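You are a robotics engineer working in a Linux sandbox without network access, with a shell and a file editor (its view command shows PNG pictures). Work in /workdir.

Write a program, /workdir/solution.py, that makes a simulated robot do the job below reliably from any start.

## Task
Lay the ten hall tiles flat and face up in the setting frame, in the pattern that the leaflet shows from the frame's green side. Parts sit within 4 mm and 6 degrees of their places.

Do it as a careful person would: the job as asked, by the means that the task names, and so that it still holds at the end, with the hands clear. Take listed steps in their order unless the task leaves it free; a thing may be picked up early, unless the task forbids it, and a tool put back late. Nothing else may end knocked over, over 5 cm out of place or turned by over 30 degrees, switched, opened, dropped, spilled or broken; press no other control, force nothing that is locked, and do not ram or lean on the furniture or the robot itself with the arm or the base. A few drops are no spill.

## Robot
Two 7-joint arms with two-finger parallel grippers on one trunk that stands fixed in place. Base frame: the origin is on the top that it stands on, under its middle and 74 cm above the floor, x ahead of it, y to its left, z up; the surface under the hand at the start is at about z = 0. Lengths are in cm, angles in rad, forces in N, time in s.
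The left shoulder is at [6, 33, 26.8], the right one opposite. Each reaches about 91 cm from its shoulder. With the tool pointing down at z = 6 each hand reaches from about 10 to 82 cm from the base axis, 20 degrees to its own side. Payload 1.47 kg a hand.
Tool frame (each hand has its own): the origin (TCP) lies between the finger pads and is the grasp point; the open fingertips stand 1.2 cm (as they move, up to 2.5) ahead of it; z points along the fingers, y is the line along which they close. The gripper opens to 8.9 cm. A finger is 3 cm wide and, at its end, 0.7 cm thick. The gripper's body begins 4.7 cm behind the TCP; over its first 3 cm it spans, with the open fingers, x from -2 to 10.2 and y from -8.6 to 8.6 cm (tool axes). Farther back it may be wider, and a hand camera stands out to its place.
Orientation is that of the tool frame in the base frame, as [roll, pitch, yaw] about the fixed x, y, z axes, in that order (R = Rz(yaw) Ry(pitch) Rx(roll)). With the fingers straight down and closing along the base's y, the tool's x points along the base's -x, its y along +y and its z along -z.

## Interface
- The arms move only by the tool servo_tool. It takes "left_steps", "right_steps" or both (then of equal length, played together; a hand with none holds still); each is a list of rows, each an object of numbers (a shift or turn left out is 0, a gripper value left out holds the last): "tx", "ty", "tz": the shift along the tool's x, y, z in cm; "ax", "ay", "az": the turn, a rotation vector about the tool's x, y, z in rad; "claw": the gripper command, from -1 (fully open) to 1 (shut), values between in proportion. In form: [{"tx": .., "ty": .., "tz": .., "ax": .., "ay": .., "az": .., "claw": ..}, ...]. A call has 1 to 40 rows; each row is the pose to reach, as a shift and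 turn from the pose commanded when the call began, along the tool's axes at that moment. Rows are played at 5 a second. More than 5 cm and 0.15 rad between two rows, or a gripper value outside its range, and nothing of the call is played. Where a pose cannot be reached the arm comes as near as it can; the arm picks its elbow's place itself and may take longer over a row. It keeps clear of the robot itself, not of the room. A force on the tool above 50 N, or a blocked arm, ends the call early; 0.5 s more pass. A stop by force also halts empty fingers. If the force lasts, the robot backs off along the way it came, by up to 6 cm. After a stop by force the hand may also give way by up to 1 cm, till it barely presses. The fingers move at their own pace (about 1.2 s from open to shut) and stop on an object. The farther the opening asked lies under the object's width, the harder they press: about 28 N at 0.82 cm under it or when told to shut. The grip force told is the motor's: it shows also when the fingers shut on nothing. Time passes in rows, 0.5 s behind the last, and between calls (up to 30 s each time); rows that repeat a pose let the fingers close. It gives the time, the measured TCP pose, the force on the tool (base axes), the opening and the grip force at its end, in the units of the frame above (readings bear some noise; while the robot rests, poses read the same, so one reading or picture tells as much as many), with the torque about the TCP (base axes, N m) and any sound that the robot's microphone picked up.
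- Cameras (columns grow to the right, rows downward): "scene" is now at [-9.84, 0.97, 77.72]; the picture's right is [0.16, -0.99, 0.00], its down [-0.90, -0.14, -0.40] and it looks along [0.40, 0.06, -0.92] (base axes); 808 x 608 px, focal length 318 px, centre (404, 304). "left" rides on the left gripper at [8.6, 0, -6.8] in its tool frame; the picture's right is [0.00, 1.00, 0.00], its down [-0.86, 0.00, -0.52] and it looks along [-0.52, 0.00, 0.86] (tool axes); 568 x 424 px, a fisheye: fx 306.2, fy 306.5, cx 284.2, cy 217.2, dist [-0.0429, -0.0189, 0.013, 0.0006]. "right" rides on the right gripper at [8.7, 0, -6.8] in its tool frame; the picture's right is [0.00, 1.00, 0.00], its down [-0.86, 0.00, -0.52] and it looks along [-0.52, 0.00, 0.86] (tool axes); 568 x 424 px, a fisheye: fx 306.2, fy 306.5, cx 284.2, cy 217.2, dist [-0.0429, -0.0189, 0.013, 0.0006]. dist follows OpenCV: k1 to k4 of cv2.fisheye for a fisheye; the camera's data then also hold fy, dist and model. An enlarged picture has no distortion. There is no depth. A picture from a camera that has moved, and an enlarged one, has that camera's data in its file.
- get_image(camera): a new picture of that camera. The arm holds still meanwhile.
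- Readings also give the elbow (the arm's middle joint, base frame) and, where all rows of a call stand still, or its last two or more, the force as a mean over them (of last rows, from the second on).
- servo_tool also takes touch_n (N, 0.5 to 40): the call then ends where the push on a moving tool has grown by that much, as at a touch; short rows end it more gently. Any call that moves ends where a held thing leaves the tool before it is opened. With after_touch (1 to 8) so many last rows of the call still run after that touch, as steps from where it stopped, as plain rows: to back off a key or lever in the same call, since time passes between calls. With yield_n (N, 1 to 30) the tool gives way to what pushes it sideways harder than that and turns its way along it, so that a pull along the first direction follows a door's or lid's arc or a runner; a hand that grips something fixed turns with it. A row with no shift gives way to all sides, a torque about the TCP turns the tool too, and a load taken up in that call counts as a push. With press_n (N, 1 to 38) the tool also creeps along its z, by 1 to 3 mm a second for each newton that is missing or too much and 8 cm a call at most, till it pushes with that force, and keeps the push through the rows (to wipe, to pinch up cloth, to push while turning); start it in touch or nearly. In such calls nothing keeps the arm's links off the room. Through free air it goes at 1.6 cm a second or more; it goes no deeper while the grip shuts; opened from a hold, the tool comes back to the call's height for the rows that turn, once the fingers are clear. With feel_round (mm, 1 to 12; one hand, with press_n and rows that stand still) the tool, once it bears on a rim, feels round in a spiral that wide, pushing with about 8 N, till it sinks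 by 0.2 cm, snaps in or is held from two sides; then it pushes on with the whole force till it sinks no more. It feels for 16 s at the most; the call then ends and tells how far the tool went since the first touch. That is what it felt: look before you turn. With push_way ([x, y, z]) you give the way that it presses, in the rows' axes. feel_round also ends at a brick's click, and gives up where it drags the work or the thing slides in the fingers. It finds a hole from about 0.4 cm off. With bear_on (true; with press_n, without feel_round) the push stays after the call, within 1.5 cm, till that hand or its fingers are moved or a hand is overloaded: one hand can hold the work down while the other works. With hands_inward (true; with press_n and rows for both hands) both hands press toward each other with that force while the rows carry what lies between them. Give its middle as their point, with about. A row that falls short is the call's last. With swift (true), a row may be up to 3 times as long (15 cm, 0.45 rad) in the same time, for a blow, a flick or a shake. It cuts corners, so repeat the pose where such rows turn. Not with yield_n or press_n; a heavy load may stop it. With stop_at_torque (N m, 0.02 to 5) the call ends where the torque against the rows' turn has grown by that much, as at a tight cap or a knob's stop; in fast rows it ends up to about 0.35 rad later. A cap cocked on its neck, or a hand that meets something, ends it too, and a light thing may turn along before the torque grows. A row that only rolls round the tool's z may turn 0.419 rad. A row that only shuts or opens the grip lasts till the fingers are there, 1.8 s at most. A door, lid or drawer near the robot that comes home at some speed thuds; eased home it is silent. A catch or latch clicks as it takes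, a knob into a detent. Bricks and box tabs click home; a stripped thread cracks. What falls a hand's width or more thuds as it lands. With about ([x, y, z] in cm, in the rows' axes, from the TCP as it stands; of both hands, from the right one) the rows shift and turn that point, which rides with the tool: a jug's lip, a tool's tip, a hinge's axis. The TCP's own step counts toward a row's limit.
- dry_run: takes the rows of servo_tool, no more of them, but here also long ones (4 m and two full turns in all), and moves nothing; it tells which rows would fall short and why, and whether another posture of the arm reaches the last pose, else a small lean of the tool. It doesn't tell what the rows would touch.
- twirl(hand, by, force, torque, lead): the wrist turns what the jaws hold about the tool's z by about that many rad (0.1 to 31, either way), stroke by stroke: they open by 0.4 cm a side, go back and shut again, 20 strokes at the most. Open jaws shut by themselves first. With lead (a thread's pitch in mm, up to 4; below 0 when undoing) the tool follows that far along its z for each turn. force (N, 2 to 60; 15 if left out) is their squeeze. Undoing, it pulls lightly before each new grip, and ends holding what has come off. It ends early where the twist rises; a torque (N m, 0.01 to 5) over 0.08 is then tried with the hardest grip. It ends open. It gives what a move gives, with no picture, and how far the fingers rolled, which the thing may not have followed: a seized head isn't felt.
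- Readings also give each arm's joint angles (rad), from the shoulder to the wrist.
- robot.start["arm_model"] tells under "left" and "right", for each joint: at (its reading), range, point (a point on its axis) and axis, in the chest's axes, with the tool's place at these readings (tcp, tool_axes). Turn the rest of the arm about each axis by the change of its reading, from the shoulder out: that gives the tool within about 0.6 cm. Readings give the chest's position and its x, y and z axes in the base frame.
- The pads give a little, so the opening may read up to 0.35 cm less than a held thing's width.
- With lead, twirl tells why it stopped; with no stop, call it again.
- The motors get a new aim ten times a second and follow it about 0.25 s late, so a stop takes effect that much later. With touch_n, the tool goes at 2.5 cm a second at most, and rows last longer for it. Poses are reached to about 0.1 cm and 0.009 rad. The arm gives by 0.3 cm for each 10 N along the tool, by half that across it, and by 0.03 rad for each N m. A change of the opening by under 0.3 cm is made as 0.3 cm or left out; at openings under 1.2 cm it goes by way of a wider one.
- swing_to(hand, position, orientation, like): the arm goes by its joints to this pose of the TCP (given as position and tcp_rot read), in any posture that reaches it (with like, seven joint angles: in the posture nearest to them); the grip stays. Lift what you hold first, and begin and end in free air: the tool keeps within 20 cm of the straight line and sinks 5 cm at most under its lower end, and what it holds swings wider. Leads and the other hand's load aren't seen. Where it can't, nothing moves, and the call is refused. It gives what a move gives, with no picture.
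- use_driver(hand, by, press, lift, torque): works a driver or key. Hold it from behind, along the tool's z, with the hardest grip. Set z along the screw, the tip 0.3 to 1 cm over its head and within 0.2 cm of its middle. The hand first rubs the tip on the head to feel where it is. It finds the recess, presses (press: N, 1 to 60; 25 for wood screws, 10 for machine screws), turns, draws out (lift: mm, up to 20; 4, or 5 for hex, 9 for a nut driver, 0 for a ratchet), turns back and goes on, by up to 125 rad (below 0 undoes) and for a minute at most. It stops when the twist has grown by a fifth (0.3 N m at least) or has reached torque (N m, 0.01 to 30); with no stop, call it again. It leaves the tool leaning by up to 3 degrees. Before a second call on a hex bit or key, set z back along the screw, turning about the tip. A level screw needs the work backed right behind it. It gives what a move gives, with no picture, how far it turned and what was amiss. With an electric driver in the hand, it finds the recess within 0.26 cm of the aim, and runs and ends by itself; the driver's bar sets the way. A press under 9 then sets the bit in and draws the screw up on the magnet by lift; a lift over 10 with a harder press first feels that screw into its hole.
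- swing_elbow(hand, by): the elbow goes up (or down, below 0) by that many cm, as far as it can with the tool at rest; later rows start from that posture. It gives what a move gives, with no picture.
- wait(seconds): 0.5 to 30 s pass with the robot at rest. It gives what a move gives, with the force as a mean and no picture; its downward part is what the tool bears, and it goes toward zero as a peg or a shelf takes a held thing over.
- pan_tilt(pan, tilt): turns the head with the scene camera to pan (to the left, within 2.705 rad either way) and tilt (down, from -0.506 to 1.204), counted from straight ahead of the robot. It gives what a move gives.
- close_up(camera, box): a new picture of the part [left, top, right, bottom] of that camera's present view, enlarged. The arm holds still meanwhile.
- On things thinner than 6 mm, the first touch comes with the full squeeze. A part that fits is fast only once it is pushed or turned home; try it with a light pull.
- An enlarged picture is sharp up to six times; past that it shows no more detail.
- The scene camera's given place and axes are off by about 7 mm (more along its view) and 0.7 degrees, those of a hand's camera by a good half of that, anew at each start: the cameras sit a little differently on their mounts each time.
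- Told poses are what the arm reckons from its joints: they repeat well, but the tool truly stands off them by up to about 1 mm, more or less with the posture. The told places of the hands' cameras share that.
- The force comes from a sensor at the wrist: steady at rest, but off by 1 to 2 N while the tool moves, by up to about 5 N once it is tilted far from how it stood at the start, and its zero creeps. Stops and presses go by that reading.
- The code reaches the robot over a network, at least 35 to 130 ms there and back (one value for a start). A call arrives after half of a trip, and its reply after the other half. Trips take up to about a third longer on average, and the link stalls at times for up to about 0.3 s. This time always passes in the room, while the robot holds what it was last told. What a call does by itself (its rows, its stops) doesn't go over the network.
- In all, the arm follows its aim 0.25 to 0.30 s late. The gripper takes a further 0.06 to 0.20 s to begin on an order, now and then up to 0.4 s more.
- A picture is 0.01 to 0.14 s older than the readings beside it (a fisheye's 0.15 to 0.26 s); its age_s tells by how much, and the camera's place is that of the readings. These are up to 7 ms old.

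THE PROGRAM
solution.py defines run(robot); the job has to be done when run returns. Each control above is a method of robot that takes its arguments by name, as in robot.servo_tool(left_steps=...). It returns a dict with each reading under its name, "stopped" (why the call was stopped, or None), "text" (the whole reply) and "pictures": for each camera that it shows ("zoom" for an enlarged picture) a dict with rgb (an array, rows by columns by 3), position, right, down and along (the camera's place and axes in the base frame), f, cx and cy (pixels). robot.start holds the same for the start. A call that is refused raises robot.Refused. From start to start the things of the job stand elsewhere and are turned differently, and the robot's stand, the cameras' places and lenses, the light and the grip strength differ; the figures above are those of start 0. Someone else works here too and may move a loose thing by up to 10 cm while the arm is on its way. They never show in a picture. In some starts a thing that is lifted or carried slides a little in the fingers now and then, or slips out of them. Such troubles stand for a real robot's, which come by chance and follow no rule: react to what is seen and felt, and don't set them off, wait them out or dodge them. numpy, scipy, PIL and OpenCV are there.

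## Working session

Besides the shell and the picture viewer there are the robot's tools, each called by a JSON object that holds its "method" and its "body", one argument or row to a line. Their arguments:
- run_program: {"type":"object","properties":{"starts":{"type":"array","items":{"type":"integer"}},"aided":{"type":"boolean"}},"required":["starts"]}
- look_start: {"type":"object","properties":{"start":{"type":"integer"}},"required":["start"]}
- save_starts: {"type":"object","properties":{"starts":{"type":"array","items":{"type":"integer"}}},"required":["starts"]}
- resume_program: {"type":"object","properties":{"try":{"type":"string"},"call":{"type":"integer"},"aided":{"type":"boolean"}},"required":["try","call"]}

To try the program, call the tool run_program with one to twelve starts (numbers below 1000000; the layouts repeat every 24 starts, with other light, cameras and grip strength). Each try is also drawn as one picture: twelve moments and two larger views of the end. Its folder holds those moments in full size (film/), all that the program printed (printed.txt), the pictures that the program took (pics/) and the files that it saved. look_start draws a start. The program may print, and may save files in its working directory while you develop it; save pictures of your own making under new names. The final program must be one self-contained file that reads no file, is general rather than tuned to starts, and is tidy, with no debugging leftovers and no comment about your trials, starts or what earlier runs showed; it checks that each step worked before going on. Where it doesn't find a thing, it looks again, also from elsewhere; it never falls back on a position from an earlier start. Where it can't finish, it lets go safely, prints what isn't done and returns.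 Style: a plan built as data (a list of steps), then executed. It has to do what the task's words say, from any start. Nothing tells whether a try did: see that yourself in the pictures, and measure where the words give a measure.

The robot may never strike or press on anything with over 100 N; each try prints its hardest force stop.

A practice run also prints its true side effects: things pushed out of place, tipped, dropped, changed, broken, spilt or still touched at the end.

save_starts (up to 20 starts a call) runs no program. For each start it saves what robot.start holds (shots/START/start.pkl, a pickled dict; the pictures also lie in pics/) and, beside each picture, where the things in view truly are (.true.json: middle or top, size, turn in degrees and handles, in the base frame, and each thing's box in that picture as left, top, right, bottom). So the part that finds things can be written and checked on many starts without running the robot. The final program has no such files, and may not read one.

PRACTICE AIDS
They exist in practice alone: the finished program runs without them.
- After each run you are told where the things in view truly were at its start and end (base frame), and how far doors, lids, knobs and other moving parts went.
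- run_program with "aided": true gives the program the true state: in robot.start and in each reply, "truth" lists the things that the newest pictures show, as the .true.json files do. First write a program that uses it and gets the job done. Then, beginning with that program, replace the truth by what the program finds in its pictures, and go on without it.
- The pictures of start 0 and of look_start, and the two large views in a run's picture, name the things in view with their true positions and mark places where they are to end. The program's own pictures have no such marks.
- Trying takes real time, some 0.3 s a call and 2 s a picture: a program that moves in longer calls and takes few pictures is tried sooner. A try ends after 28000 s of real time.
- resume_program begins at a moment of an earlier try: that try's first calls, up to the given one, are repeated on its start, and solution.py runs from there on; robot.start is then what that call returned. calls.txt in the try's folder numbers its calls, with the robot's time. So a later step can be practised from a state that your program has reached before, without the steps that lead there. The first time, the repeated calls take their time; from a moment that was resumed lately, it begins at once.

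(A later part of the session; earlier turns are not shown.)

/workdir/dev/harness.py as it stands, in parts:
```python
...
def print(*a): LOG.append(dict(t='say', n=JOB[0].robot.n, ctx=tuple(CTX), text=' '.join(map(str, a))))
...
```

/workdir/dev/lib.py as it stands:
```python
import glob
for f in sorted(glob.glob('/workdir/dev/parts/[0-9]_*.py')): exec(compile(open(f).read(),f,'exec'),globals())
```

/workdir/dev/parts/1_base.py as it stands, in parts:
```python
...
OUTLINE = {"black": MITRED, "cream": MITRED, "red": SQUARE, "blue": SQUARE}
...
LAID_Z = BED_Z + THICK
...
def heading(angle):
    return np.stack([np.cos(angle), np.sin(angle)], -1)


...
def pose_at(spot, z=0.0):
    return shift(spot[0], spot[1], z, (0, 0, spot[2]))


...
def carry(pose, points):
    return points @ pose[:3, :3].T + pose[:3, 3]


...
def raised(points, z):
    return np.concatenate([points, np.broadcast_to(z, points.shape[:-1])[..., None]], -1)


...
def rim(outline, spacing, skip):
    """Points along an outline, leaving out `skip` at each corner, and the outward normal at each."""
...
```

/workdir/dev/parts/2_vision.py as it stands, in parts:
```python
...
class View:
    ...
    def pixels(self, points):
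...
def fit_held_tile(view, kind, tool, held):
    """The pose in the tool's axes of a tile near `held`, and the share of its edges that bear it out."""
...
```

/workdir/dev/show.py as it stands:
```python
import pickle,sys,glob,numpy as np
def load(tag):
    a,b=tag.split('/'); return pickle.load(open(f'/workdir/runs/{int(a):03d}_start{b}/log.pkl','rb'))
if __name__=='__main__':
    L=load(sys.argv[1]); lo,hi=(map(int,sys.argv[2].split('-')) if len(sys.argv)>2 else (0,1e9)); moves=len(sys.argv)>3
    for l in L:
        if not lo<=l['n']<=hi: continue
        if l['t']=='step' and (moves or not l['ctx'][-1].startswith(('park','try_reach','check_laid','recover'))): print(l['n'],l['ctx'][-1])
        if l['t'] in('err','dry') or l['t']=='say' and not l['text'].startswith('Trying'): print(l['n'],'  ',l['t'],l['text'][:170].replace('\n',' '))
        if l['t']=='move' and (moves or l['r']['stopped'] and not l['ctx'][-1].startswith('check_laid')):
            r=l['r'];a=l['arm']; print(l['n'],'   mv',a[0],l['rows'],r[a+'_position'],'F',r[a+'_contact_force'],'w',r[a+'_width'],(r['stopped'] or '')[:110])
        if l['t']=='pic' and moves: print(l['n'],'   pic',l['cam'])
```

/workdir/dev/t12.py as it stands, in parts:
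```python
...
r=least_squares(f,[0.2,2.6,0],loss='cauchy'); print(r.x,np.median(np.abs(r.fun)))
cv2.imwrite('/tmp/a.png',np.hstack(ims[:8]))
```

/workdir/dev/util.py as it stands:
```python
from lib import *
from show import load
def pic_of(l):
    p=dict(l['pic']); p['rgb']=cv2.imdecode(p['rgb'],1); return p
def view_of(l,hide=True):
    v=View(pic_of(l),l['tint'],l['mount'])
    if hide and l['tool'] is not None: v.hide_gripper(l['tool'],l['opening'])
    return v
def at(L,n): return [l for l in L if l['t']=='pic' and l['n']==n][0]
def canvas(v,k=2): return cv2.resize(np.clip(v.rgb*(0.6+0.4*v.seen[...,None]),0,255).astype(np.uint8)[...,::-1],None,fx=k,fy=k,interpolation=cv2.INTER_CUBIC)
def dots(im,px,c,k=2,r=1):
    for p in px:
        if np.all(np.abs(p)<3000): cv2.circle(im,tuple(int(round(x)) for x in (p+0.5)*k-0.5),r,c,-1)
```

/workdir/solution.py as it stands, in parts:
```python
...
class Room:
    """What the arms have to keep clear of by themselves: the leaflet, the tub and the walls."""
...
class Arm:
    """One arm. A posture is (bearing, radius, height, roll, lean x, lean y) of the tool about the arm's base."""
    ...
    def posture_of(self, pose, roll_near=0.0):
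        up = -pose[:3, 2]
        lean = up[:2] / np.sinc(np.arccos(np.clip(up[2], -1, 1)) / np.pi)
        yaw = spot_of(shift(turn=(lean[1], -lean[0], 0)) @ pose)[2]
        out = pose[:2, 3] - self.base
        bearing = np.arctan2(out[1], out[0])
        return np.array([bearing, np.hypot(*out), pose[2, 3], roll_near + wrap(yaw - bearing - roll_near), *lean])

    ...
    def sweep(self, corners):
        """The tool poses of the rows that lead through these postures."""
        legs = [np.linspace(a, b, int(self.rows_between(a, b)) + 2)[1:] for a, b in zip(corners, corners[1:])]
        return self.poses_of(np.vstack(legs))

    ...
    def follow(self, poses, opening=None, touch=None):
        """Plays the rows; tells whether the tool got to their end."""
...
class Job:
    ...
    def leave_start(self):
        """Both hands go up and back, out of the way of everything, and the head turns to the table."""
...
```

```bash
cd /workdir/dev; cat > t15.py <<'E'
from util import *
import pickle,glob
st=pickle.load(open('/workdir/shots/0/start.pkl','rb'))
np.set_printoptions(suppress=True,linewidth=170,precision=3)
for k,v in st['arm_model']['right'].items(): print(k,v)
print({k:v for k,v in st['arm_model']['left'].items() if k not in('at','range','point','axis')})
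L=load('12/13')
rd=dict(st); arms={n:Arm(None,rd,n,Room()) for n in('left','right')}
k=0
for l in L:
    if l['t']=='move' and l['rows']>6 and l['touch'] is None:
        rd.update(l['r']); a=arms[l['arm']]; p=a.posture_of(a.tool,a.side*rd[a.name+'_joint angles'][6])
        out=heading(p[0]); lat=(np.array(rd[a.name+'_elbow'][:2])-a.base)@np.array([-out[1],out[0]])
        k+=1
        if k<45: print(l['n'],a.name[0],p[:4].round(2),np.array(rd[a.name+'_joint angles']).round(2),'lat %.0f'%lat,l['ctx'][-1][:12])
E
python3 t15.py
```

```text
at [1.76348, -0.56043, -1.20079, 2.11255, -0.54123, 1.29451, -2.35654]
range [[-3.05433, 3.05433], [-2.02458, 2.05949], [-3.05433, 3.05433], [-0.05236, 3.15905], [-3.05433, 3.05433], [-1.65806, 3.10669], [-3.05433, 3.05433]]
point [[6.0, -33.0, 0.0], [6.0, -33.0, 0.0], [8.98, -48.29, 24.82], [13.48, -45.77, 25.83], [40.91, -24.04, 22.91], [40.91, -24.04, 22.91], [46.3, -18.67, 13.21]]
axis [[0.0, 0.0, 1.0], [-0.9815, -0.1915, 0.0], [0.1018, -0.5217, 0.847], [-0.5062, 0.7058, 0.4956], [0.6813, 0.6796, -0.272], [-0.7063, 0.7079, -0.0002], [0.0006, 0.0004, -1.0]]
slides [False, False, False, False, False, False, False]
tcp [46.31, -18.67, -1.77]
tool_axes [[-1.0, 0.0008, -0.0006], [0.0008, 1.0, 0.0004], [0.0006, 0.0004, -1.0]]
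{'slides': [False, False, False, False, False, False, False], 'tcp': [46.14, 22.49, -2.46], 'tool_axes': [[-1.0, 0.0, -0.0012], [0.0, 1.0, 0.0001], [0.0012, 0.0001, -1.0]]}
1 l [-0.4  21.99 56.04  0.  ] [ 0.04 -0.52  0.17  1.47  0.1   2.18 -0.16] lat -4 leave_start 
2 r [ 0.4  21.96 55.95  0.  ] [-0.13 -0.54  0.23  1.48  0.15  2.18 -0.25] lat 7 leave_start 
12 r [ 0.78 40.16 14.96 -0.01] [-0.06 -0.17  0.83  2.41  0.17  0.86 -0.12] lat 4 calibrate r
16 r [ 0.6  32.36  9.96 -2.3 ] [-0.4  -0.5   1.06  2.7   0.62  0.81  1.83] lat 13 calibrate r
20 r [ 0.78 40.23  9.96 -0.8 ] [-0.32 -0.03  1.1   2.47  0.04  0.69  0.77] lat 1 calibrate r
24 r [ 0.61 32.35 12.96  0.8 ] [ 0.02 -0.42  0.6   2.69  0.32  0.83 -1.05] lat 7 calibrate r
28 r [ 0.78 40.26  9.96  2.3 ] [ 0.22 -0.02  0.56  2.47  0.01  0.69 -2.31] lat 0 calibrate r
32 r [ 0.4  22.05 55.96 -0.  ] [-0.5  -0.59  0.37  1.46  0.26  2.23 -0.43] lat 11 park r
41 r [-0.1  50.55  8.44 -1.49] [-2.28 -0.59  2.09  2.04  0.67  0.9   1.03] lat 13 take black(5
62 r [ 1.41 34.12  8.45 -2.13] [ 0.09 -0.69  1.37  2.62  0.9   0.92  1.46] lat 19 take black(1
70 r [ 0.83 43.38  8.42 -1.04] [-1.03 -0.42  1.85  2.33  0.59  0.78  0.61] lat 11 set_in left-
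87 r [-0.1  50.99  8.4  -1.48] [-2.22 -0.7   2.    2.01  0.78  0.98  0.95] lat 15 take black(5
95 r [ 0.71 42.2   8.49  0.64] [-1.3  -0.19  2.02  2.4   0.27  0.68 -0.85] lat 5 set_in left-
127 r [-0.11 50.95  8.74 -1.48] [-2.2  -0.74  1.94  2.    0.84  1.02  0.91] lat 16 put_down r [
144 r [ 0.71 42.31  8.45  0.65] [-1.27 -0.22  1.99  2.39  0.3   0.69 -0.87] lat 6 set_in left-
176 r [-0.12 51.24  8.85 -1.48] [-2.2  -0.76  1.93  2.    0.85  1.03  0.91] lat 16 put_down r [
193 r [ 0.71 42.31  8.48  0.65] [-1.26 -0.21  1.98  2.4   0.3   0.68 -0.87] lat 6 set_in left-
223 r [-0.69 28.91  8.25  0.23] [-1.29 -0.43  0.68  2.85  0.43  0.67 -0.54] lat 7 take red(28,
231 r [ 0.79 39.83  8.27  0.57] [-0.88 -0.16  1.68  2.49  0.26  0.65 -0.76] lat 5 set_in left-
248 r [-1.48 20.76  8.31 -0.04] [-1.78 -0.8   0.44  3.1   0.42  0.85 -0.24] lat 7 take cream(8
256 r [ 0.74 37.03  8.53 -0.95] [-0.51 -0.23  1.27  2.58  0.36  0.66  0.68] lat 7 set_in left-
272 r [ 1.41 51.49  8.46 -1.21] [-0.91 -0.52  2.26  2.02  0.52  0.85  0.85] lat 10 take cream(1
280 r [ 0.88 38.04  8.43  0.48] [-1.18  0.09  2.04  2.56 -0.14  0.63 -0.38] lat -2 set_in left-
297 r [ 1.2  69.68  8.45 -1.47] [-1.56 -1.17  2.24  0.9   0.83  1.36  1.17] lat 7 take cream(3
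305 r [ 0.68 34.34  8.49 -0.89] [-0.52 -0.44  1.25  2.65  0.64  0.75  0.41] lat 12 set_in right
324 r [ 0.4  22.06 56.   -0.  ] [-0.18 -0.54  0.25  1.47  0.16  2.19 -0.26] lat 7 park r
326 l [-0.93 47.19 15.1  -0.  ] [ 0.27  0.13  0.67  2.15 -0.11  0.89  0.08] lat 2 calibrate l
330 l [-1.07 54.31 10.08 -2.3 ] [ 0.25  0.62  0.95  1.88 -0.61  0.97 -1.9 ] lat 11 calibrate l
334 l [-0.93 47.25 10.04 -0.8 ] [ 0.2   0.26  0.75  2.2  -0.26  0.77 -0.61] lat 5 calibrate l
338 l [-1.07 54.4  13.05  0.8 ] [ 0.62  0.39  0.5   1.87 -0.24  0.94  0.97] lat 4 calibrate l
342 l [-0.93 47.2  10.03  2.3 ] [ 0.68  0.19  0.26  2.21 -0.08  0.74  2.35] lat 1 calibrate l
351 l [-1.38 52.66  8.49  2.85] [ 1.07  0.4   0.34  1.99 -0.19  0.79  2.98] lat 3 take cream(1
359 l [-1.03 57.22  8.45  2.39] [ 0.83  0.52  0.22  1.78 -0.14  0.86  2.48] lat 2 set_in right
378 l [-0.48 25.21  8.25 -0.62] [ 0.45 -0.51  0.04  2.98  0.02  0.67 -0.63] lat -1 take blue(28
386 l [-1.08 54.66  8.2   2.45] [ 0.81  0.45  0.29  1.9  -0.18  0.81  2.57] lat 3 set_in right
410 l [-1.31 68.5   8.33  1.86] [ 1.1   0.96  0.38  1.06 -0.34  1.18  2.01] lat 4 take black(2
438 l [-1.25 66.37  8.42 -1.11] [ 0.74  1.02  0.86  1.21 -0.75  1.23 -0.76] lat 9 put_down l [
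451 l [-0.41 21.95 56.12  0.01] [-0.22 -0.55  0.27  1.46  0.17  2.2  -0.28] lat -7 park l
454 r [ 0.15 20.96  8.46  0.63] [ 0.01 -0.76  0.2   3.1   0.18  0.81 -0.76] lat 3 take black(2
462 r [ 0.52 29.    8.41 -0.72] [-0.08 -0.42  0.67  2.84  0.42  0.69  0.42] lat 7 set_in right
479 r [ 1.38 64.53  8.78 -2.17] [ 1.11  1.14  0.57  0.76 -0.33  1.58  2.26] lat -5 drag r black
497 r [ 0.7  29.14  8.4   0.65] [ 0.14 -0.41  0.63  2.84  0.39  0.67 -0.93] lat 7 set_in right
533 r [ 0.41 21.86 56.02 -0.01] [-0.19 -0.55  0.26  1.47  0.16  2.19 -0.27] lat 7 park r
```

```bash
cd /workdir/dev; cat parts/[0-9]_*.py > ../solution.py; cat >> ../solution.py <<'E'

def run(robot):
    job=Job(robot); job.leave_start(); a=job.arms[0]
    p0=np.array([-0.5,45,15,-2.0,0,0]); p1=np.array([-0.5,45,15,2.0,0,0])
    a.follow(a.sweep([a.posture,p0]))
    J=lambda: job.readings['left_joint angles']
    print(J())
    poses=a.sweep([p0,p1]); sub=poses[::-2][::-1]
    print('wrapped', robot.dry_run(**a.rows(sub))['text'][:200])
    print('wrapped fine', robot.dry_run(**a.rows(poses))['text'][:200])
    rows=a.rows(sub); r=rows['left_steps']; az=np.unwrap([x['az'] for x in r])
    for x,v in zip(r,az): x['az']=float(v); x['ax']=x['ay']=0.0
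    print('unwrapped', robot.dry_run(**rows)['text'][:200])
    print(a.follow(poses), J())
    for roll in (2.4,2.8,3.0,3.2):
        p=a.posture; q=p.copy(); q[3]=roll
        print(roll, a.follow(a.sweep([p,q])), J())
    r=robot.swing_elbow(hand='left',by=20); print(r['left_joint angles'], r['left_elbow'], r['text'][:150])
E
```

```text
(no output)
```

{"method": "run_program", "body": {
  "starts": [0],
  "aided": true
}}

```text
start 0: the program ran to its end; ended at 31 s after 13 calls; force stops 0; side effects: none; picture: runs/013_start0/film.png
truly, at the start (base frame, cm): tile setting frame middle [33.8, 0.6, 1.3], turned -89.0 degrees; red flower tile middle [41.4, -28.7, 0.8], turned -85.0 degrees; black mitred tile middle [13.2, 7.5, 0.8], turned -152.0 degrees; black mitred tile middle [21.2, -35.3, 0.8], turned 54.0 degrees; cream mitred tile middle [32.6, -20.1, 0.8], turned 150.0 degrees; cream mitred tile middle [31.0, 43.2, 0.8], turned 141.0 degrees; blue flower tile middle [19.6, 45.9, 0.8], turned -165.0 degrees; cream mitred tile middle [8.6, 24.3, 0.8], turned 173.0 degrees; cream mitred tile middle [14.2, -4.8, 0.8], turned 154.0 degrees; black mitred tile middle [36.0, 24.3, 0.8], turned 32.0 degrees; black mitred tile middle [13.7, -21.2, 0.8], turned 132.0 degrees; hall tile leaflet middle [62.0, -2.2, 13.3], turned -95.0 degrees; tile sealer tub middle [66.0, 57.0, 3.8], turned -76.0 degrees
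truly, at the end (base frame, cm): tile setting frame middle [33.8, 0.6, 1.3], turned -89.0 degrees; red flower tile middle [41.4, -28.7, 0.8], turned -85.0 degrees; black mitred tile middle [13.2, 7.5, 0.8], turned -152.0 degrees; black mitred tile middle [21.2, -35.3, 0.8], turned 54.0 degrees; cream mitred tile middle [32.6, -20.1, 0.8], turned 150.0 degrees; cream mitred tile middle [31.0, 43.2, 0.8], turned 141.0 degrees; blue flower tile middle [19.6, 45.9, 0.8], turned -165.0 degrees; cream mitred tile middle [8.6, 24.3, 0.8], turned 173.0 degrees; cream mitred tile middle [14.2, -4.8, 0.8], turned 154.0 degrees; black mitred tile middle [36.0, 24.3, 0.8], turned 32.0 degrees; black mitred tile middle [13.7, -21.2, 0.8], turned 132.0 degrees; hall tile leaflet middle [62.0, -2.2, 13.3], turned -95.0 degrees
[0.902, 0.04, -0.403, 2.236, 0.017, 0.871, -2.014]
wrapped left hand would fall short: row 13, 14, 15, 16 (row 13: joint 7 at its end (1 is at the shoulder); short by 0.0 cm and 1.1 rad; another posture of the arm reaches the last pose)
wrapped fine left hand would fall short: row 25, 26, 27, 28, 29, 30, 31 (row 25: joint 7 at its end (1 is at the shoulder); short by 0.0 cm and 1.1 rad; another posture of the arm reaches the last pose)
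unwrapped every row is in reach
True [0.871, 0.04, -0.374, 2.236, 0.021, 0.869, 1.984]
2.4 True [0.869, 0.038, -0.37, 2.238, 0.021, 0.867, 2.384]
2.8 True [0.867, 0.038, -0.368, 2.239, 0.021, 0.866, 2.782]
3.0 True [0.866, 0.038, -0.368, 2.239, 0.021, 0.866, 2.986]
3.2 True [1.817, 0.159, -1.344, 2.232, 0.202, 0.883, 3.047]
[1.815, 0.159, -1.342, 2.232, 0.202, 0.883, 3.047] [9.61, 26.11, 55.5] clock: 30.9
left_position: [45.51, 11.39, 14.97]
left_tcp_rot: [-3.14, -0.002, 2.7]
left_contact_force: [-0.1, -0.1, 0.1]
left_ft_torque: [0.01, -0.02
```

```bash
cd /workdir/dev; python3 show.py 12/0 423-434 m | cut -c1-200; python3 show.py 12/4 608-616 m| cut -c1-200; python3 show.py 12/1 278-315 m| cut -c1-130
```

```text
423    mv l 3 [16.08, -21.23, 8.48] F [-0.1, -0.4, -0.6] w 2.48 
423 set_in right-near l/0/0.0
425    mv l 19 [29.94, -4.96, 8.42] F [-0.2, -0.4, -0.6] w 2.48 
426    mv r 0 [26.34, -24.38, 56.04] F [-0.1, 0.0, -0.2] w 0.0 
427    pic left
428    mv l 1 [29.93, -4.12, 7.11] F [0.2, -0.3, 3.3] w 2.48 
429    mv l 3 [29.95, -4.11, 7.07] F [-0.3, -0.2, -0.6] w 2.48 stopped in row 2 (left hand): the force on the tool changed by as much as was asked; the commanded pose now li
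430    mv l 1 [29.87, -4.07, 8.47] F [-0.2, -0.5, -0.7] w 2.48 
431    mv r 0 [26.34, -24.38, 56.04] F [0.0, 0.1, -0.2] w 0.0 
432    pic left
433    mv l 2 [29.91, -3.62, 7.02] F [-1.7, -2.9, 11.1] w 2.48 
433    err the left arm fell short of its aim
433 recover 
434    mv l 1 [29.86, -3.18, 7.87] F [-0.1, -0.5, -0.9] w 2.48 
434 put_down l [16.1, -21.3, 2.3]
608    mv r 0 [29.45, -1.79, 8.06] F [0.3, -0.3, -0.6] w 2.47 
609    pic right
610    mv r 1 [29.67, -1.83, 6.89] F [-2.8, 0.2, 10.1] w 2.51 
611    mv r 2 [29.69, -1.92, 6.85] F [0.3, -1.0, 0.9] w 2.51 stopped in row 2 (right hand): the force on the tool changed by as much as was asked; the commanded pose now l
612    mv r 1 [29.67, -2.0, 7.58] F [0.2, -0.7, -0.6] w 2.51 
613    mv r 0 [29.68, -1.99, 7.58] F [0.3, -0.8, -0.4] w 2.51 
614    pic right
615    mv r 1 [29.45, -1.99, 6.75] F [-0.2, -3.2, 15.9] w 2.47 
615    err the right arm fell short of its aim
615 recover 
616    mv r 1 [29.26, -2.21, 7.87] F [0.2, -0.5, -0.7] w 2.47 
616 put_down r [13.8, -10.0, 2.7]
278    pic left
279    mv l 2 [23.54, -20.85, 5.63] F [0.9, 0.0, 0.2] w 4.84 
280    mv l 6 [23.5, -20.84, 3.55] F [0.1, -0.3, 0.1] w 4.84 
281    mv l 2 [23.49, -20.83, 3.53] F [-0.2, -0.1, 0.6] w 2.48 
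282    mv l 3 [23.54, -20.82, 8.64] F [0.1, -0.4, -0.5] w 2.48 
282 set_in right-near l/0/0.0
284    mv l 24 [39.4, 17.15, 8.49] F [0.3, -0.4, -0.4] w 2.48 
285    mv r 0 [26.19, -24.42, 56.01] F [-0.4, 0.2, 0.1] w 8.87 
286    pic left
287    mv l 1 [39.77, 17.12, 7.64] F [0.2, -0.2, -0.3] w 2.48 
288    mv l 6 [39.83, 17.17, 7.03] F [0.7, 0.0, 1.4] w 2.48 stopped in row 5 (left hand): the force on the tool changed by as much
289    mv l 1 [39.75, 17.16, 8.47] F [0.1, -0.4, -0.8] w 2.48 
290    mv r 0 [26.19, -24.42, 56.01] F [-0.3, 0.3, 0.2] w 8.87 
291    pic left
292    mv l 1 [39.68, 17.16, 7.62] F [0.1, -0.2, -0.5] w 2.48 
293    mv l 6 [39.63, 17.15, 7.08] F [-0.2, -0.6, 1.1] w 2.48 stopped in row 4 (left hand): the force on the tool changed by as mu
294    mv l 1 [39.6, 17.13, 8.67] F [-0.2, -0.3, -0.5] w 2.48 
295    mv r 0 [26.19, -24.41, 56.01] F [-0.5, 0.3, 0.1] w 8.87 
296    pic left
297    mv l 1 [39.88, 17.2, 7.57] F [0.2, -0.1, -0.5] w 2.48 
298    mv l 6 [40.0, 17.25, 7.03] F [0.2, -0.3, 0.8] w 2.48 stopped in row 4 (left hand): the force on the tool changed by as much
299    mv l 1 [39.9, 17.23, 8.7] F [0.2, -0.3, -0.6] w 2.48 
300    mv r 0 [26.19, -24.41, 56.01] F [-0.4, 0.5, 0.1] w 8.87 
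301    pic left
302    mv l 1 [39.53, 17.02, 7.62] F [0.4, -0.1, -0.4] w 2.48 
303    mv l 6 [39.53, 16.98, 7.02] F [0.4, -0.4, 0.6] w 2.48 stopped in row 4 (left hand): the force on the tool changed by as muc
304    mv l 1 [39.51, 17.08, 8.74] F [0.3, 0.0, -0.5] w 2.48 
305    mv r 0 [26.19, -24.42, 56.01] F [-0.3, 0.0, 0.0] w 8.87 
306    pic left
307    mv l 1 [39.84, 17.0, 7.67] F [0.1, -0.4, -0.3] w 2.48 
308    mv l 7 [39.92, 17.05, 7.06] F [0.1, -0.5, 0.7] w 2.48 stopped in row 5 (left hand): the force on the tool changed by as muc
309    mv l 1 [39.85, 17.12, 8.7] F [0.0, -0.1, -0.7] w 2.48 
310    mv r 0 [26.19, -24.42, 56.01] F [-0.2, 0.1, 0.0] w 8.87 
311    pic left
312    mv l 1 [39.69, 17.25, 7.61] F [-0.1, -0.1, -0.5] w 2.48 
313    mv l 7 [39.72, 17.29, 7.05] F [0.2, -0.3, 0.4] w 2.48 stopped in row 5 (left hand): the force on the tool changed by as muc
314    mv l 1 [39.59, 17.31, 8.71] F [0.1, -0.3, -0.7] w 2.48 
314    err the tile does not go into the near slot of the right bay
314 recover 
314 put_down l [23.5, -20.8, 3.1]
```

```bash
cd /workdir/dev; cat > pics.py <<'E'
# usage: pics.py 12/1:286 12/0:427 ...  -> /tmp/a.png with held tile (green) and laid tiles (yellow) drawn
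from util import *
import sys
ims=[]; cache={}
for a in sys.argv[1:]:
    tag,n=a.split(':'); L=cache.setdefault(tag,load(tag)); l=at(L,int(n)); v=view_of(l); v.seen[:]=1; k=1.6; im=canvas(v,k)
    pat=L[-1]['pattern']
    if l['load']:
        h,share=fit_held_tile(view_of(l),l['load'],l['tool'],l['held'])
        print(a,'held',h[:3,3].round(2),'was',l['held'][:3,3].round(2),'rot',Rotation.from_matrix(h[:3,:3]@l['held'][:3,:3].T).as_rotvec().round(3),'share %.2f'%share)
        dots(im,v.pixels(carry(l['tool']@h,raised(rim(OUTLINE[l['load']],0.3,0)[0],0))),(0,255,0),k)
    for slot,spot in l['laid'].items():
        dots(im,v.pixels(carry(pose_at(l['frame'])@pose_at(spot,LAID_Z),raised(rim(OUTLINE[pat[slot]],0.4,0)[0],0))),(0,255,255),k)
    cv2.putText(im,a,(10,30),0,1,(255,255,255),2); ims.append(cv2.resize(im,(908,678)))
while len(ims)%2 and len(ims)>1: ims.append(ims[0]*0)
cv2.imwrite('/tmp/a.png',np.vstack([np.hstack(ims[i:i+2]) for i in range(0,len(ims),2)]))
E
python3 pics.py 12/1:286 12/0:427 12/4:609 12/10:448
```

```text
12/1:286 held [-0.32 -0.02  2.07] was [0.   0.   1.87] rot [ 0.    -0.002  0.001] share 0.90
12/0:427 held [ 0.88 -0.04  1.45] was [0.   0.   1.87] rot [ 0.    -0.041  0.   ] share 0.82
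12/4:609 held [2.05 0.18 0.88] was [1.46 0.12 1.07] rot [-0.    -0.097 -0.013] share 0.40
12/10:448 held [-0.44 -0.05  2.09] was [0.   0.   1.87] rot [0.    0.013 0.004] share 0.79
```

View /tmp/a.png

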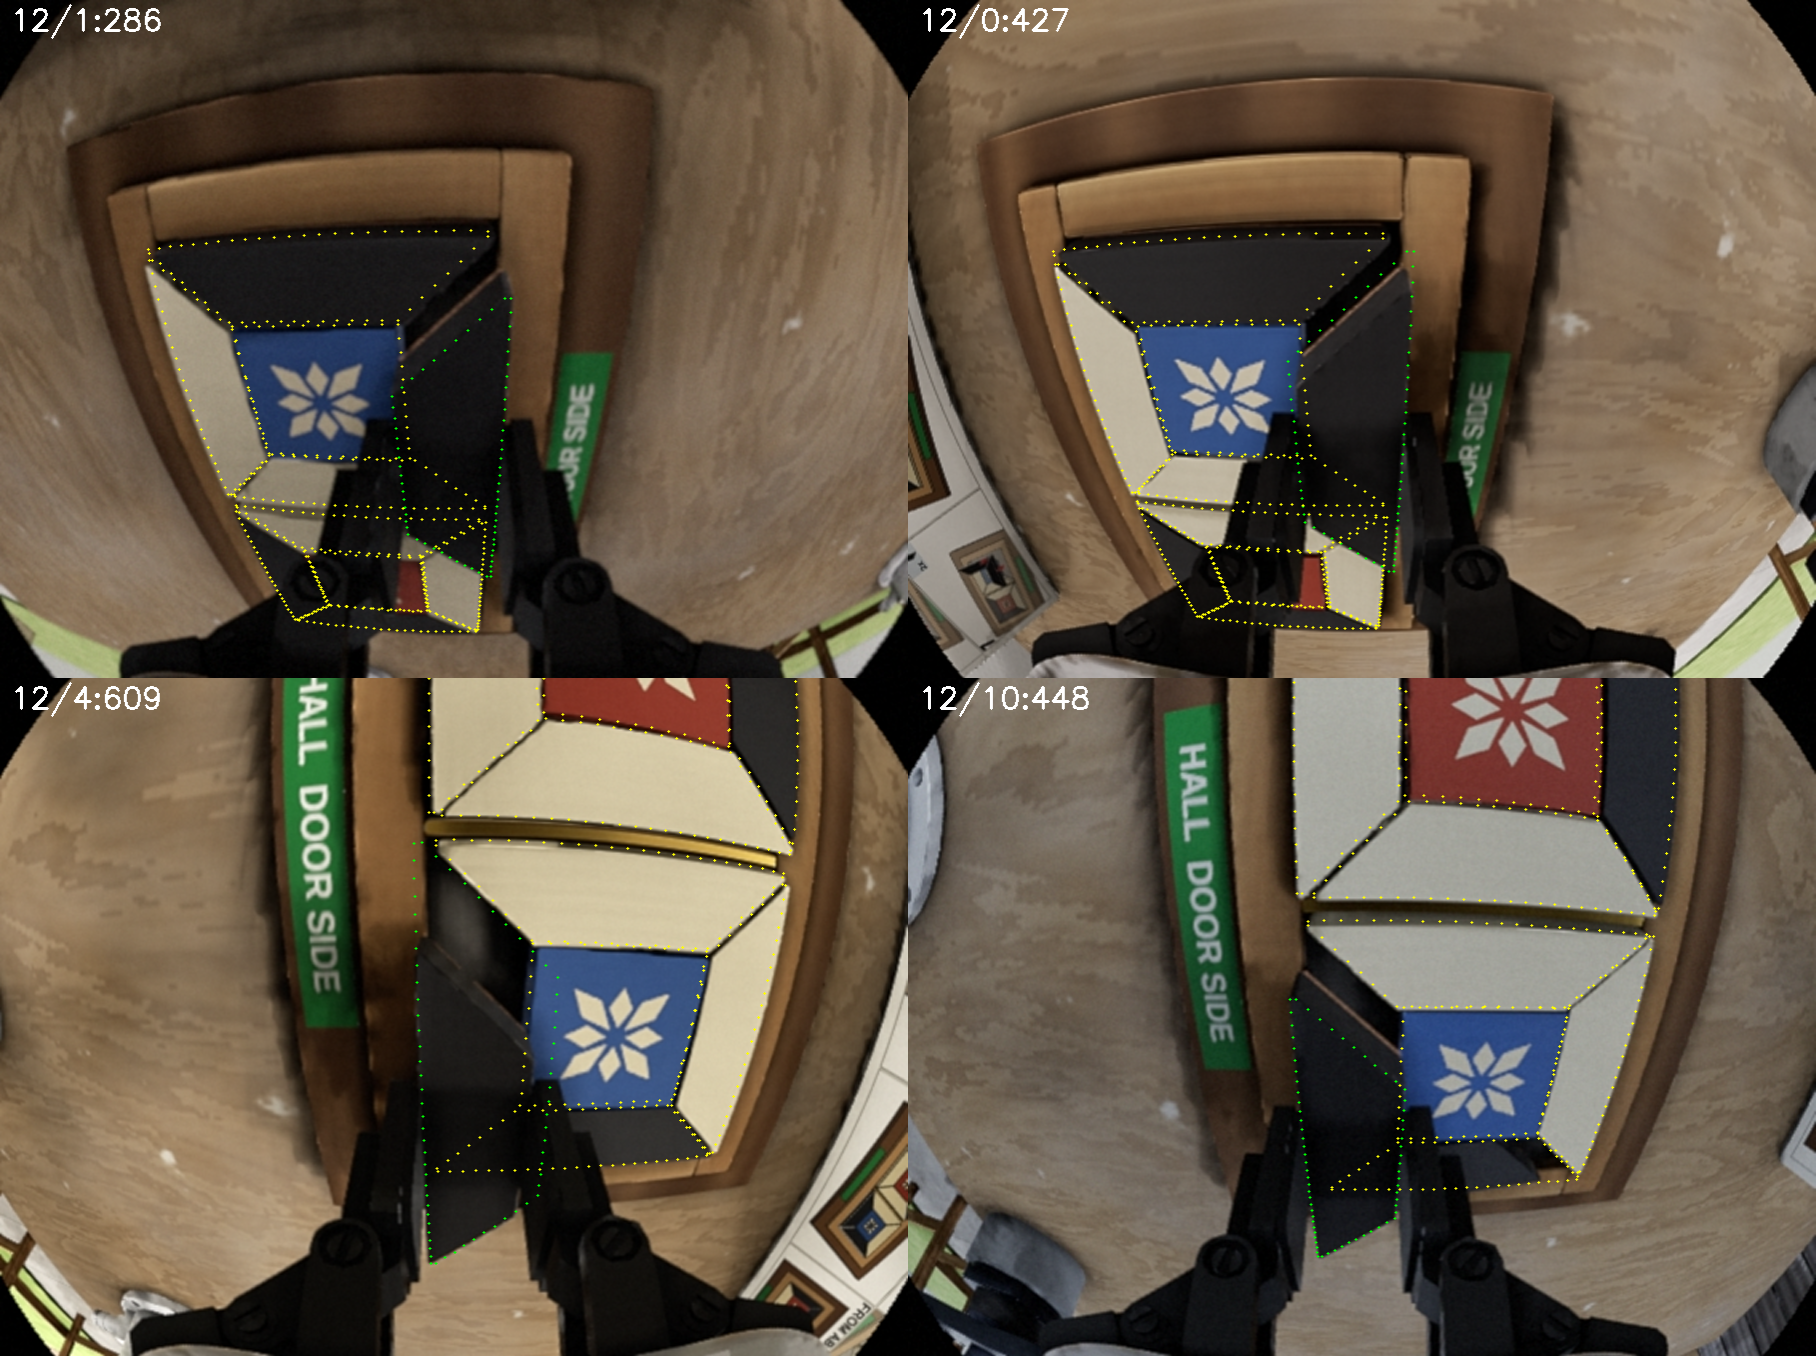

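```bash
cd /workdir/dev; cat > t16.py <<'E'
from util import *
import pickle,sys
np.set_printoptions(suppress=True,linewidth=170,precision=2,sign=' ')
D=[]
for s in (0,1,2,4,5,6,7,8,10,13,14,15):
    L=load(f'12/{s}'); prev=None
    for l in L:
        if l['t']=='step' and l['ctx'][-1].startswith('take'): prev=None
        if l['t']=='pic' and l['load'] and prev is None and l['truth']:
            prev=1
            c=carry(l['tool']@l['held'],np.array([0,0,-0.8]))
            t=min((t for t in l['truth'] if t['name'].startswith(l['load'])),key=lambda t:np.linalg.norm(t['centre']-c))
            D.append((s,l,t))
pickle.dump(D,open('held12.pkl','wb'))
for s,l,t in D:
    c=carry(l['held'],np.array([0,0,-0.8]))
    tr=carry(np.linalg.inv(l['tool']),np.array(t['centre']))-c
    h,share=fit_held_tile(view_of(l),l['load'],l['tool'],l['held'])
    f=carry(h,np.array([0,0,-0.8]))-c
    print(s,l['n'],l['load'][:3],'true',tr,t.get('tilt'),'err',f-tr,'pitch %.0f'%np.degrees(Rotation.from_matrix(h[:3,:3]@l['held'][:3,:3].T).as_rotvec()[1]),'%.2f'%share)
E
python3 t16.py > /tmp/o.txt; wc -l /tmp/o.txt; awk 'NR%2==0' /tmp/o.txt | head -90
```

```text
153 /tmp/o.txt
0 75 bla true [-0.07  0.03 -0.03] 0 err [-0.16 -0.06  0.09] pitch 0 0.92
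0 142 cre true [ 0.09  0.01 -0.04] 0 err [ 0.04  0.01 -0.1 ] pitch -0 0.84
0 225 cre true [-0.01  0.02 -0.06] 0 err [ 0.02  0.02 -0.  ] pitch -1 0.98
0 305 cre true [ 0.13 -0.03  0.02] 0 err [-0.07  0.04 -0.02] pitch -0 0.96
0 377 bla true [ 0.01  0.05 -0.15] 1 err [-0.15 -0.06  0.14] pitch 0 0.82
0 455 bla true [-0.1  -0.01 -0.02] 0 err [ 0.73 -0.02 -0.31] pitch -3 0.84
0 518 bla true [ 0.07 -0.01  0.07] 0 err [ 0.7   0.   -0.38] pitch -2 0.83
0 579 bla true [-0.1  -0.07 -0.04] 0 err [ 0.97  0.05 -0.52] pitch -2 0.80
0 635 bla true [-0.22  0.01  0.04] 0 err [ 0.89 -0.03 -0.44] pitch -2 0.78
0 701 bla true [-0.1  -0.05  0.05] 0 err [ 0.85  0.02 -0.41] pitch -2 0.80
0 762 bla true [-0.16  0.01 -0.04] 0 err [ 1.08 -0.07 -0.51] pitch -2 0.85
0 820 bla true [-0.07 -0.08  0.04] 0 err [ 0.86  0.04 -0.41] pitch -2 0.74
0 881 bla true [-0.13 -0.05  0.16] 0 err [ 0.73  0.01 -0.36] pitch -1 0.85
1 79 bla true [ 0.01 -0.04 -0.06] 0 err [-0.22  0.03  0.09] pitch 0 0.82
1 133 cre true [-0.02 -0.07 -0.03] 0 err [-0.04  0.06 -0.09] pitch 0 0.81
1 185 cre true [ 0.11 -0.07 -0.24] 0 err [-0.09  0.06  0.03] pitch -2 0.92
1 238 blu true [ 0.26  0.05 -0.04] 0 err [-0.05 -0.05 -0.06] pitch 1 0.99
1 286 bla true [ 0.    0.05  0.1 ] 0 err [-0.32 -0.07  0.1 ] pitch -0 0.90
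1 384 bla true [-0.22 -0.01  0.1 ] 1 err [-0.23 -0.    0.08] pitch 0 0.87
1 482 bla true [ 0.06 -0.    0.39] 0 err [-0.24 -0.05  0.09] pitch 0 0.89
1 580 bla true [-0.04  0.02 -0.08] 0 err [-0.26 -0.03  0.09] pitch 0 0.88
2 75 bla true [ 0.18  0.    0.09] 0 err [-0.15 -0.01  0.1 ] pitch 0 0.94
2 136 red true [ 0.04 -0.02  0.1 ] 0 err [-0.01  0.05 -0.02] pitch 0 0.99
4 55 bla true [-0.05 -0.01  0.01] 0 err [-0.14 -0.01  0.11] pitch 0 0.96
4 96 bla true [-0.04  0.01 -0.01] 0 err [-0.19 -0.    0.08] pitch -0 0.96
4 171 cre true [-0.01  0.03  0.23] 0 err [ 0.02 -0.02 -0.14] pitch -0 0.91
4 307 cre true [-0.26 -0.    0.02] 0 err [-0.88  0.06  0.37] pitch 3 0.79
4 361 cre true [-0.19 -0.04 -0.05] 0 err [ 0.09  0.01 -0.01] pitch 1 0.79
4 405 cre true [-0.29 -0.01 -0.16] 0 err [-0.07  0.03  0.01] pitch -1 0.88
4 447 cre true [ 0.14 -0.07  0.04] 0 err [-1.01 -0.04  0.36] pitch 2 0.81
4 485 cre true [-0.   -0.04  0.  ] 0 err [ 0.01  0.02 -0.09] pitch -1 0.76
4 546 blu true [ 0.06  0.02 -0.02] 0 err [-0.04 -0.04  0.08] pitch 1 0.97
4 599 bla true [-0.22 -0.14  0.07] 0 err [ 0.93  0.24 -0.5 ] pitch -1 0.66
4 670 bla true [-0.17 -0.11 -0.01] 0 err [ 0.8   0.19 -0.3 ] pitch -1 0.67
4 738 bla true [-0.14 -0.12  0.01] 0 err [ 0.82  0.21 -0.31] pitch -1 0.69
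4 804 bla true [-0.13 -0.15  0.1 ] 0 err [ 0.83  0.24 -0.45] pitch -1 0.69
4 884 bla true [ 0.03 -0.06  0.07] 0 err [ 0.61  0.14 -0.32] pitch -1 0.74
5 76 bla true [-0.03  0.04 -0.1 ] 0 err [-0.2  -0.07  0.18] pitch -0 0.86
5 175 red true [ 0.11  0.    0.  ] 1 err [-0.    0.02 -0.09] pitch 0 0.99
5 223 cre true [-0.08 -0.02  0.15] 0 err [ 0.09 -0.01 -0.11] pitch 0 0.89
6 51 bla true [-0.23  0.07  0.32] 0 err [-0.02 -0.01  0.15] pitch 0 0.84
6 124 bla true [ 0.05 -0.11  0.05] 0 err [-0.2   0.15  0.15] pitch 1 0.84
6 188 cre true [-0.19  0.03 -0.  ] 0 err [ 0.18  0.02 -0.04] pitch 2 0.58
6 240 cre true [-0.23  0.07 -0.13] 0 err [ 0.07 -0.05  0.15] pitch 3 0.51
6 312 blu true [-0.14 -0.01 -0.  ] 0 err [-0.    0.02 -0.04] pitch 0 0.98
6 379 bla true [-0.36  0.03 -0.03] 0 err [-0.03 -0.02  0.08] pitch 1 0.82
7 51 bla true [ 0.1  -0.1   0.02] 0 err [-0.17  0.09  0.06] pitch 0 0.84
7 99 red true [ 0.1   0.13  0.06] 0 err [ 0.04 -0.07 -0.09] pitch 0 0.99
7 148 cre true [ 0.02 -0.01  0.09] 0 err [-0.03  0.07  0.03] pitch -0 0.92
7 215 cre true [-0.07  0.06 -0.1 ] 0 err [-0.1  -0.09  0.02] pitch 0 0.90
8 111 bla true [-0.14 -0.04  0.12] 1 err [-0.21  0.06  0.1 ] pitch 0 0.82
8 175 cre true [ 0.1  -0.03 -0.04] 1 err [-0.05  0.07  0.02] pitch -0 0.73
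8 227 cre true [ 0.35 -0.03  0.28] 0 err [ 0.05  0.09 -0.15] pitch 2 0.88
8 383 blu true [ 0.18 -0.01 -0.  ] 0 err [ 0.    0.05 -0.02] pitch 0 0.99
8 478 bla true [-0.11 -0.02 -0.12] 0 err [-0.23  0.03  0.07] pitch -0 0.83
10 75 bla true [-0.04  0.07  0.17] 0 err [-0.17 -0.09  0.14] pitch 0 1.00
10 153 cre true [ 0.11  0.06 -0.03] 1 err [-0.04 -0.05 -0.04] pitch -0 0.98
10 201 cre true [ 0.01  0.09 -0.13] 0 err [-0.04 -0.08  0.01] pitch -0 0.86
10 247 cre true [-0.06  0.03 -0.11] 0 err [-0.02 -0.02  0.07] pitch -1 0.98
10 297 bla true [-0.03 -0.01  0.2 ] 1 err [ 1.01 -0.01 -0.61] pitch -1 0.92
10 351 bla true [-0.11  0.04 -0.01] 0 err [-0.24 -0.06  0.23] pitch -2 0.92
10 393 bla true [ 0.1  -0.04 -0.06] 0 err [-0.14  0.03  0.1 ] pitch 1 0.77
10 448 bla true [-0.24 -0.04  0.17] 0 err [-0.19 -0.01  0.05] pitch 1 0.79
10 546 bla true [-0.26 -0.04  0.06] 1 err [-0.24 -0.    0.12] pitch 1 0.80
10 644 bla true [-0.07 -0.08  0.09] 0 err [-0.23  0.04  0.06] pitch 1 0.80
10 742 bla true [-0.25 -0.01 -0.09] 1 err [-0.3  -0.02  0.21] pitch -0 0.81
10 840 bla true [-0.12 -0.11  0.05] 1 err [-0.25  0.03  0.14] pitch 1 0.77
13 55 bla true [-0.15  0.04 -0.03] 0 err [-0.2  -0.05  0.09] pitch 0 0.83
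13 97 bla true [-0.14  0.09 -0.05] 0 err [-0.23 -0.09  0.1 ] pitch 0 0.90
13 195 bla true [-0.03  0.08  0.12] 0 err [-0.18 -0.1   0.03] pitch 1 0.94
13 258 cre true [ 0.04 -0.04 -0.17] 1 err [-0.21  0.05  0.17] pitch -2 0.85
13 307 cre true [ 0.26 -0.04 -0.01] 0 err [-0.08  0.04 -0.04] pitch -0 0.74
13 388 blu true [ 0.13  0.    0.07] 0 err [-0.08 -0.01 -0.05] pitch 0 0.99
13 440 bla true [-0.17  0.04 -0.03] 0 err [-0.1  -0.04  0.02] pitch 1 0.88
13 499 bla true [ 0.05  0.01 -0.08] 0 err [-0.27 -0.02  0.09] pitch 0 0.71
14 75 bla true [ 0.02 -0.04  0.42] 0 err [-0.14  0.06  0.06] pitch 1 0.82
```

```bash
cd /workdir/dev; python3 show.py 12/7 252-261 m | cut -c1-210; python3 show.py 12/8 278-285 m| cut -c1-210;python3 show.py 12/8 321-325 m| cut -c1-210; python3 show.py 12/0 318-324 m| cut -c1-210; python3 show.py 12/10 100-113 m| cut -c1-160;  python3 show.py 12/5 244-268 | cut -c1-220; python3 pics.py 12/14:126 12/10:102 12/8:279 12/0:319
```

```text
252    pic left
253    mv l 2 [12.22, -20.1, 5.48] F [-0.3, 0.0, -0.4] w 4.91 
254    mv l 5 [12.26, -20.09, 3.44] F [-0.4, -0.2, 0.0] w 4.91 
255    mv l 2 [12.24, -20.14, 3.46] F [-0.4, -0.1, -0.3] w 2.52 
256    mv l 3 [12.23, -20.17, 6.95] F [-0.4, -0.2, -0.7] w 2.52 
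256    err the left arm fell short of its aim
256 recover 
257    mv l 1 [12.24, -20.16, 6.91] F [-0.3, -0.2, -0.7] w 2.52 
257 put_down l [12.3, -20.2, -1.1]
258    dry left hand would fall short: row 1 (row 1: the arm would meet the other arm; short by 1.6 cm and 0.0 rad; another posture of the arm reaches the last pose)
259    dry left hand would fall short: row 2 (row 2: the arm would meet the other arm; short by 0.8 cm and 0.0 rad; another posture of the arm reaches the last pose)
260    dry left hand would fall short: row 1 (row 1: the arm would meet the other arm; short by 1.6 cm and 0.0 rad; another posture of the arm reaches the last pose)
261    dry left hand would fall short: row 2 (row 2: the arm would meet the other arm; short by 0.8 cm and 0.0 rad; another posture of the arm reaches the last pose)
261    err the left arm has no way there
278    mv l 17 [20.0, 32.7, 8.54] F [0.4, 0.4, 0.0] w 4.0 
279    mv r 0 [26.23, -24.58, 56.0] F [0.1, -0.3, 0.2] w 0.0 
280    pic left
281    mv l 2 [19.84, 33.16, 5.55] F [0.1, 0.3, -0.4] w 0.0 
282    mv l 2 [19.85, 33.13, 5.56] F [0.4, 0.5, 0.1] w 0.0 
283    mv l 10 [19.85, 33.12, 4.83] F [0.2, 0.4, -0.2] w 0.0 
283    err the fingertips did not find the blue tile's face
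283 recover 
284    mv l 2 [19.86, 33.12, 4.83] F [0.2, 0.3, -0.1] w 0.8 
285    mv l 2 [19.88, 33.04, 8.49] F [0.2, 0.7, -0.3] w 0.8 
285 drag l blue(20,33) T [4.0, 0.0]
285 park r
321    mv r 0 [23.61, 33.07, 8.47] F [0.1, -0.3, 0.0] w 7.39 
322    pic right
323    mv r 2 [23.51, 33.08, 8.37] F [0.2, -0.3, -0.3] w 7.39 
323    err the right arm fell short of its aim
323 recover 
323 try_reach right-middle r/270/0.0
323 park l
324 take blue(23,33) r/0/0.0
324 park l
325    dry right hand would fall short: row 1, 2 (row 1: the arm would meet the other arm; short by 0.4 cm and 0.017 rad; no clear posture reaches the last pose from here; it does w
318    mv r 17 [20.07, 45.16, 8.82] F [0.2, 0.3, -0.2] w 4.0 
319    mv r 0 [19.99, 45.02, 8.7] F [-0.4, 0.1, -0.8] w 4.0 
320    pic right
321    mv r 2 [19.81, 45.12, 5.74] F [-0.2, 0.4, -0.6] w 0.0 
322    mv r 2 [19.74, 45.07, 5.68] F [0.0, 0.6, -0.8] w 0.0 
323    mv r 10 [19.81, 45.11, 3.88] F [0.5, 0.9, 1.9] w 0.0 
323    err the fingertips did not find the blue tile's face
323 recover 
324    mv r 2 [19.82, 45.1, 3.85] F [0.4, -0.6, 2.6] w 0.79 
100    mv l 17 [52.18, -6.38, 8.39] F [0.2, 0.6, 0.3] w 7.4 
101    mv r 0 [26.31, -24.49, 55.95] F [-0.2, 0.2, -0.2] w 8.88 
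102    pic left
103    mv l 2 [52.07, -6.4, 5.47] F [0.0, 0.8, 0.2] w 7.4 
104    mv l 6 [52.02, -6.34, 3.37] F [0.4, 0.5, 0.1] w 7.4 
105    mv l 2 [52.01, -6.34, 3.36] F [0.2, 0.7, 0.1] w 4.0 
105    err the grip on the red tile failed
105 recover 
106    mv l 2 [52.02, -6.34, 3.36] F [0.2, 0.8, 0.2] w 4.8 
107    mv l 3 [51.98, -6.33, 8.61] F [0.1, 0.7, -0.1] w 4.8 
107 try_reach left-middle l/90/0.0
107 park r
108 take red(52,-6) l/0/0.0
108 park r
110    mv l 1 [52.01, -6.35, 8.4] F [0.2, 0.6, 0.1] w 7.4 
111    mv r 0 [26.31, -24.49, 55.95] F [0.0, 0.4, 0.0] w 8.88 
112    pic left
112    err the red tile is not where it was
112 recover 
112 try_reach left-middle l/90/0.0
112 park r
113 take red(50,-14) l/0/0.0
113 park r
244 take cream(49,42) l/180/0.0
252 set_in right-left l/180/0.0
253    dry left hand would fall short: row 13, 14, 15 (row 13: the arm would meet the robot's body; short by 0.9 cm and 2.827 rad; another posture of the arm reaches the last pose)
254    dry left hand would fall short: row 13, 14, 15 (row 13: the arm would meet the robot's body; short by 0.8 cm and 2.827 rad; another posture of the arm reaches the last pose)
255    dry left hand would fall short: row 13, 14, 15 (row 13: the arm would meet the robot's body; short by 0.9 cm and 2.827 rad; another posture of the arm reaches the last pose)
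256    dry left hand would fall short: row 13, 14, 15 (row 13: the arm would meet the robot's body; short by 0.8 cm and 2.827 rad; another posture of the arm reaches the last pose)
256    err the left arm has no way there
256 put_down l [48.8, 41.6, 0.1]
264 calibrate r
265    dry left hand would fall short: row 13, 14, 15 (row 13: the arm would meet the robot's body; short by 1.3 cm and 2.025 rad; another posture of the arm reaches the last pose)
266    dry left hand would fall short: row 13, 14, 15 (row 13: the arm would meet the robot's body; short by 1.8 cm and 1.71 rad; another posture of the arm reaches the last pose)
267    dry left hand would fall short: row 13, 14, 15 (row 13: the arm would meet the robot's body; short by 1.3 cm and 2.025 rad; another posture of the arm reaches the last pose)
268    dry left hand would fall short: row 13, 14, 15 (row 13: the arm would meet the robot's body; short by 1.8 cm and 1.71 rad; another posture of the arm reaches the last pose)
268    err the left arm has no way there
268 calibrate rTraceback (most recent call last):
  File "/workdir/dev/pics.py", line 6, in <module>
    tag,n=a.split(':'); L=cache.setdefault(tag,load(tag)); l=at(L,int(n)); v=view_of(l); v.seen[:]=1; k=1.6; im=canvas(v,k)
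                                                             ~~^^^^^^^^^^
  File "/workdir/dev/util.py", line 9, in at
    def at(L,n): return [l for l in L if l['t']=='pic' and l['n']==n][0]
                        ~~~~~~~~~~~~~~~~~~~~~~~~~~~~~~~~~~~~~~~~~~~~~^^^
IndexError: list index out of range
```

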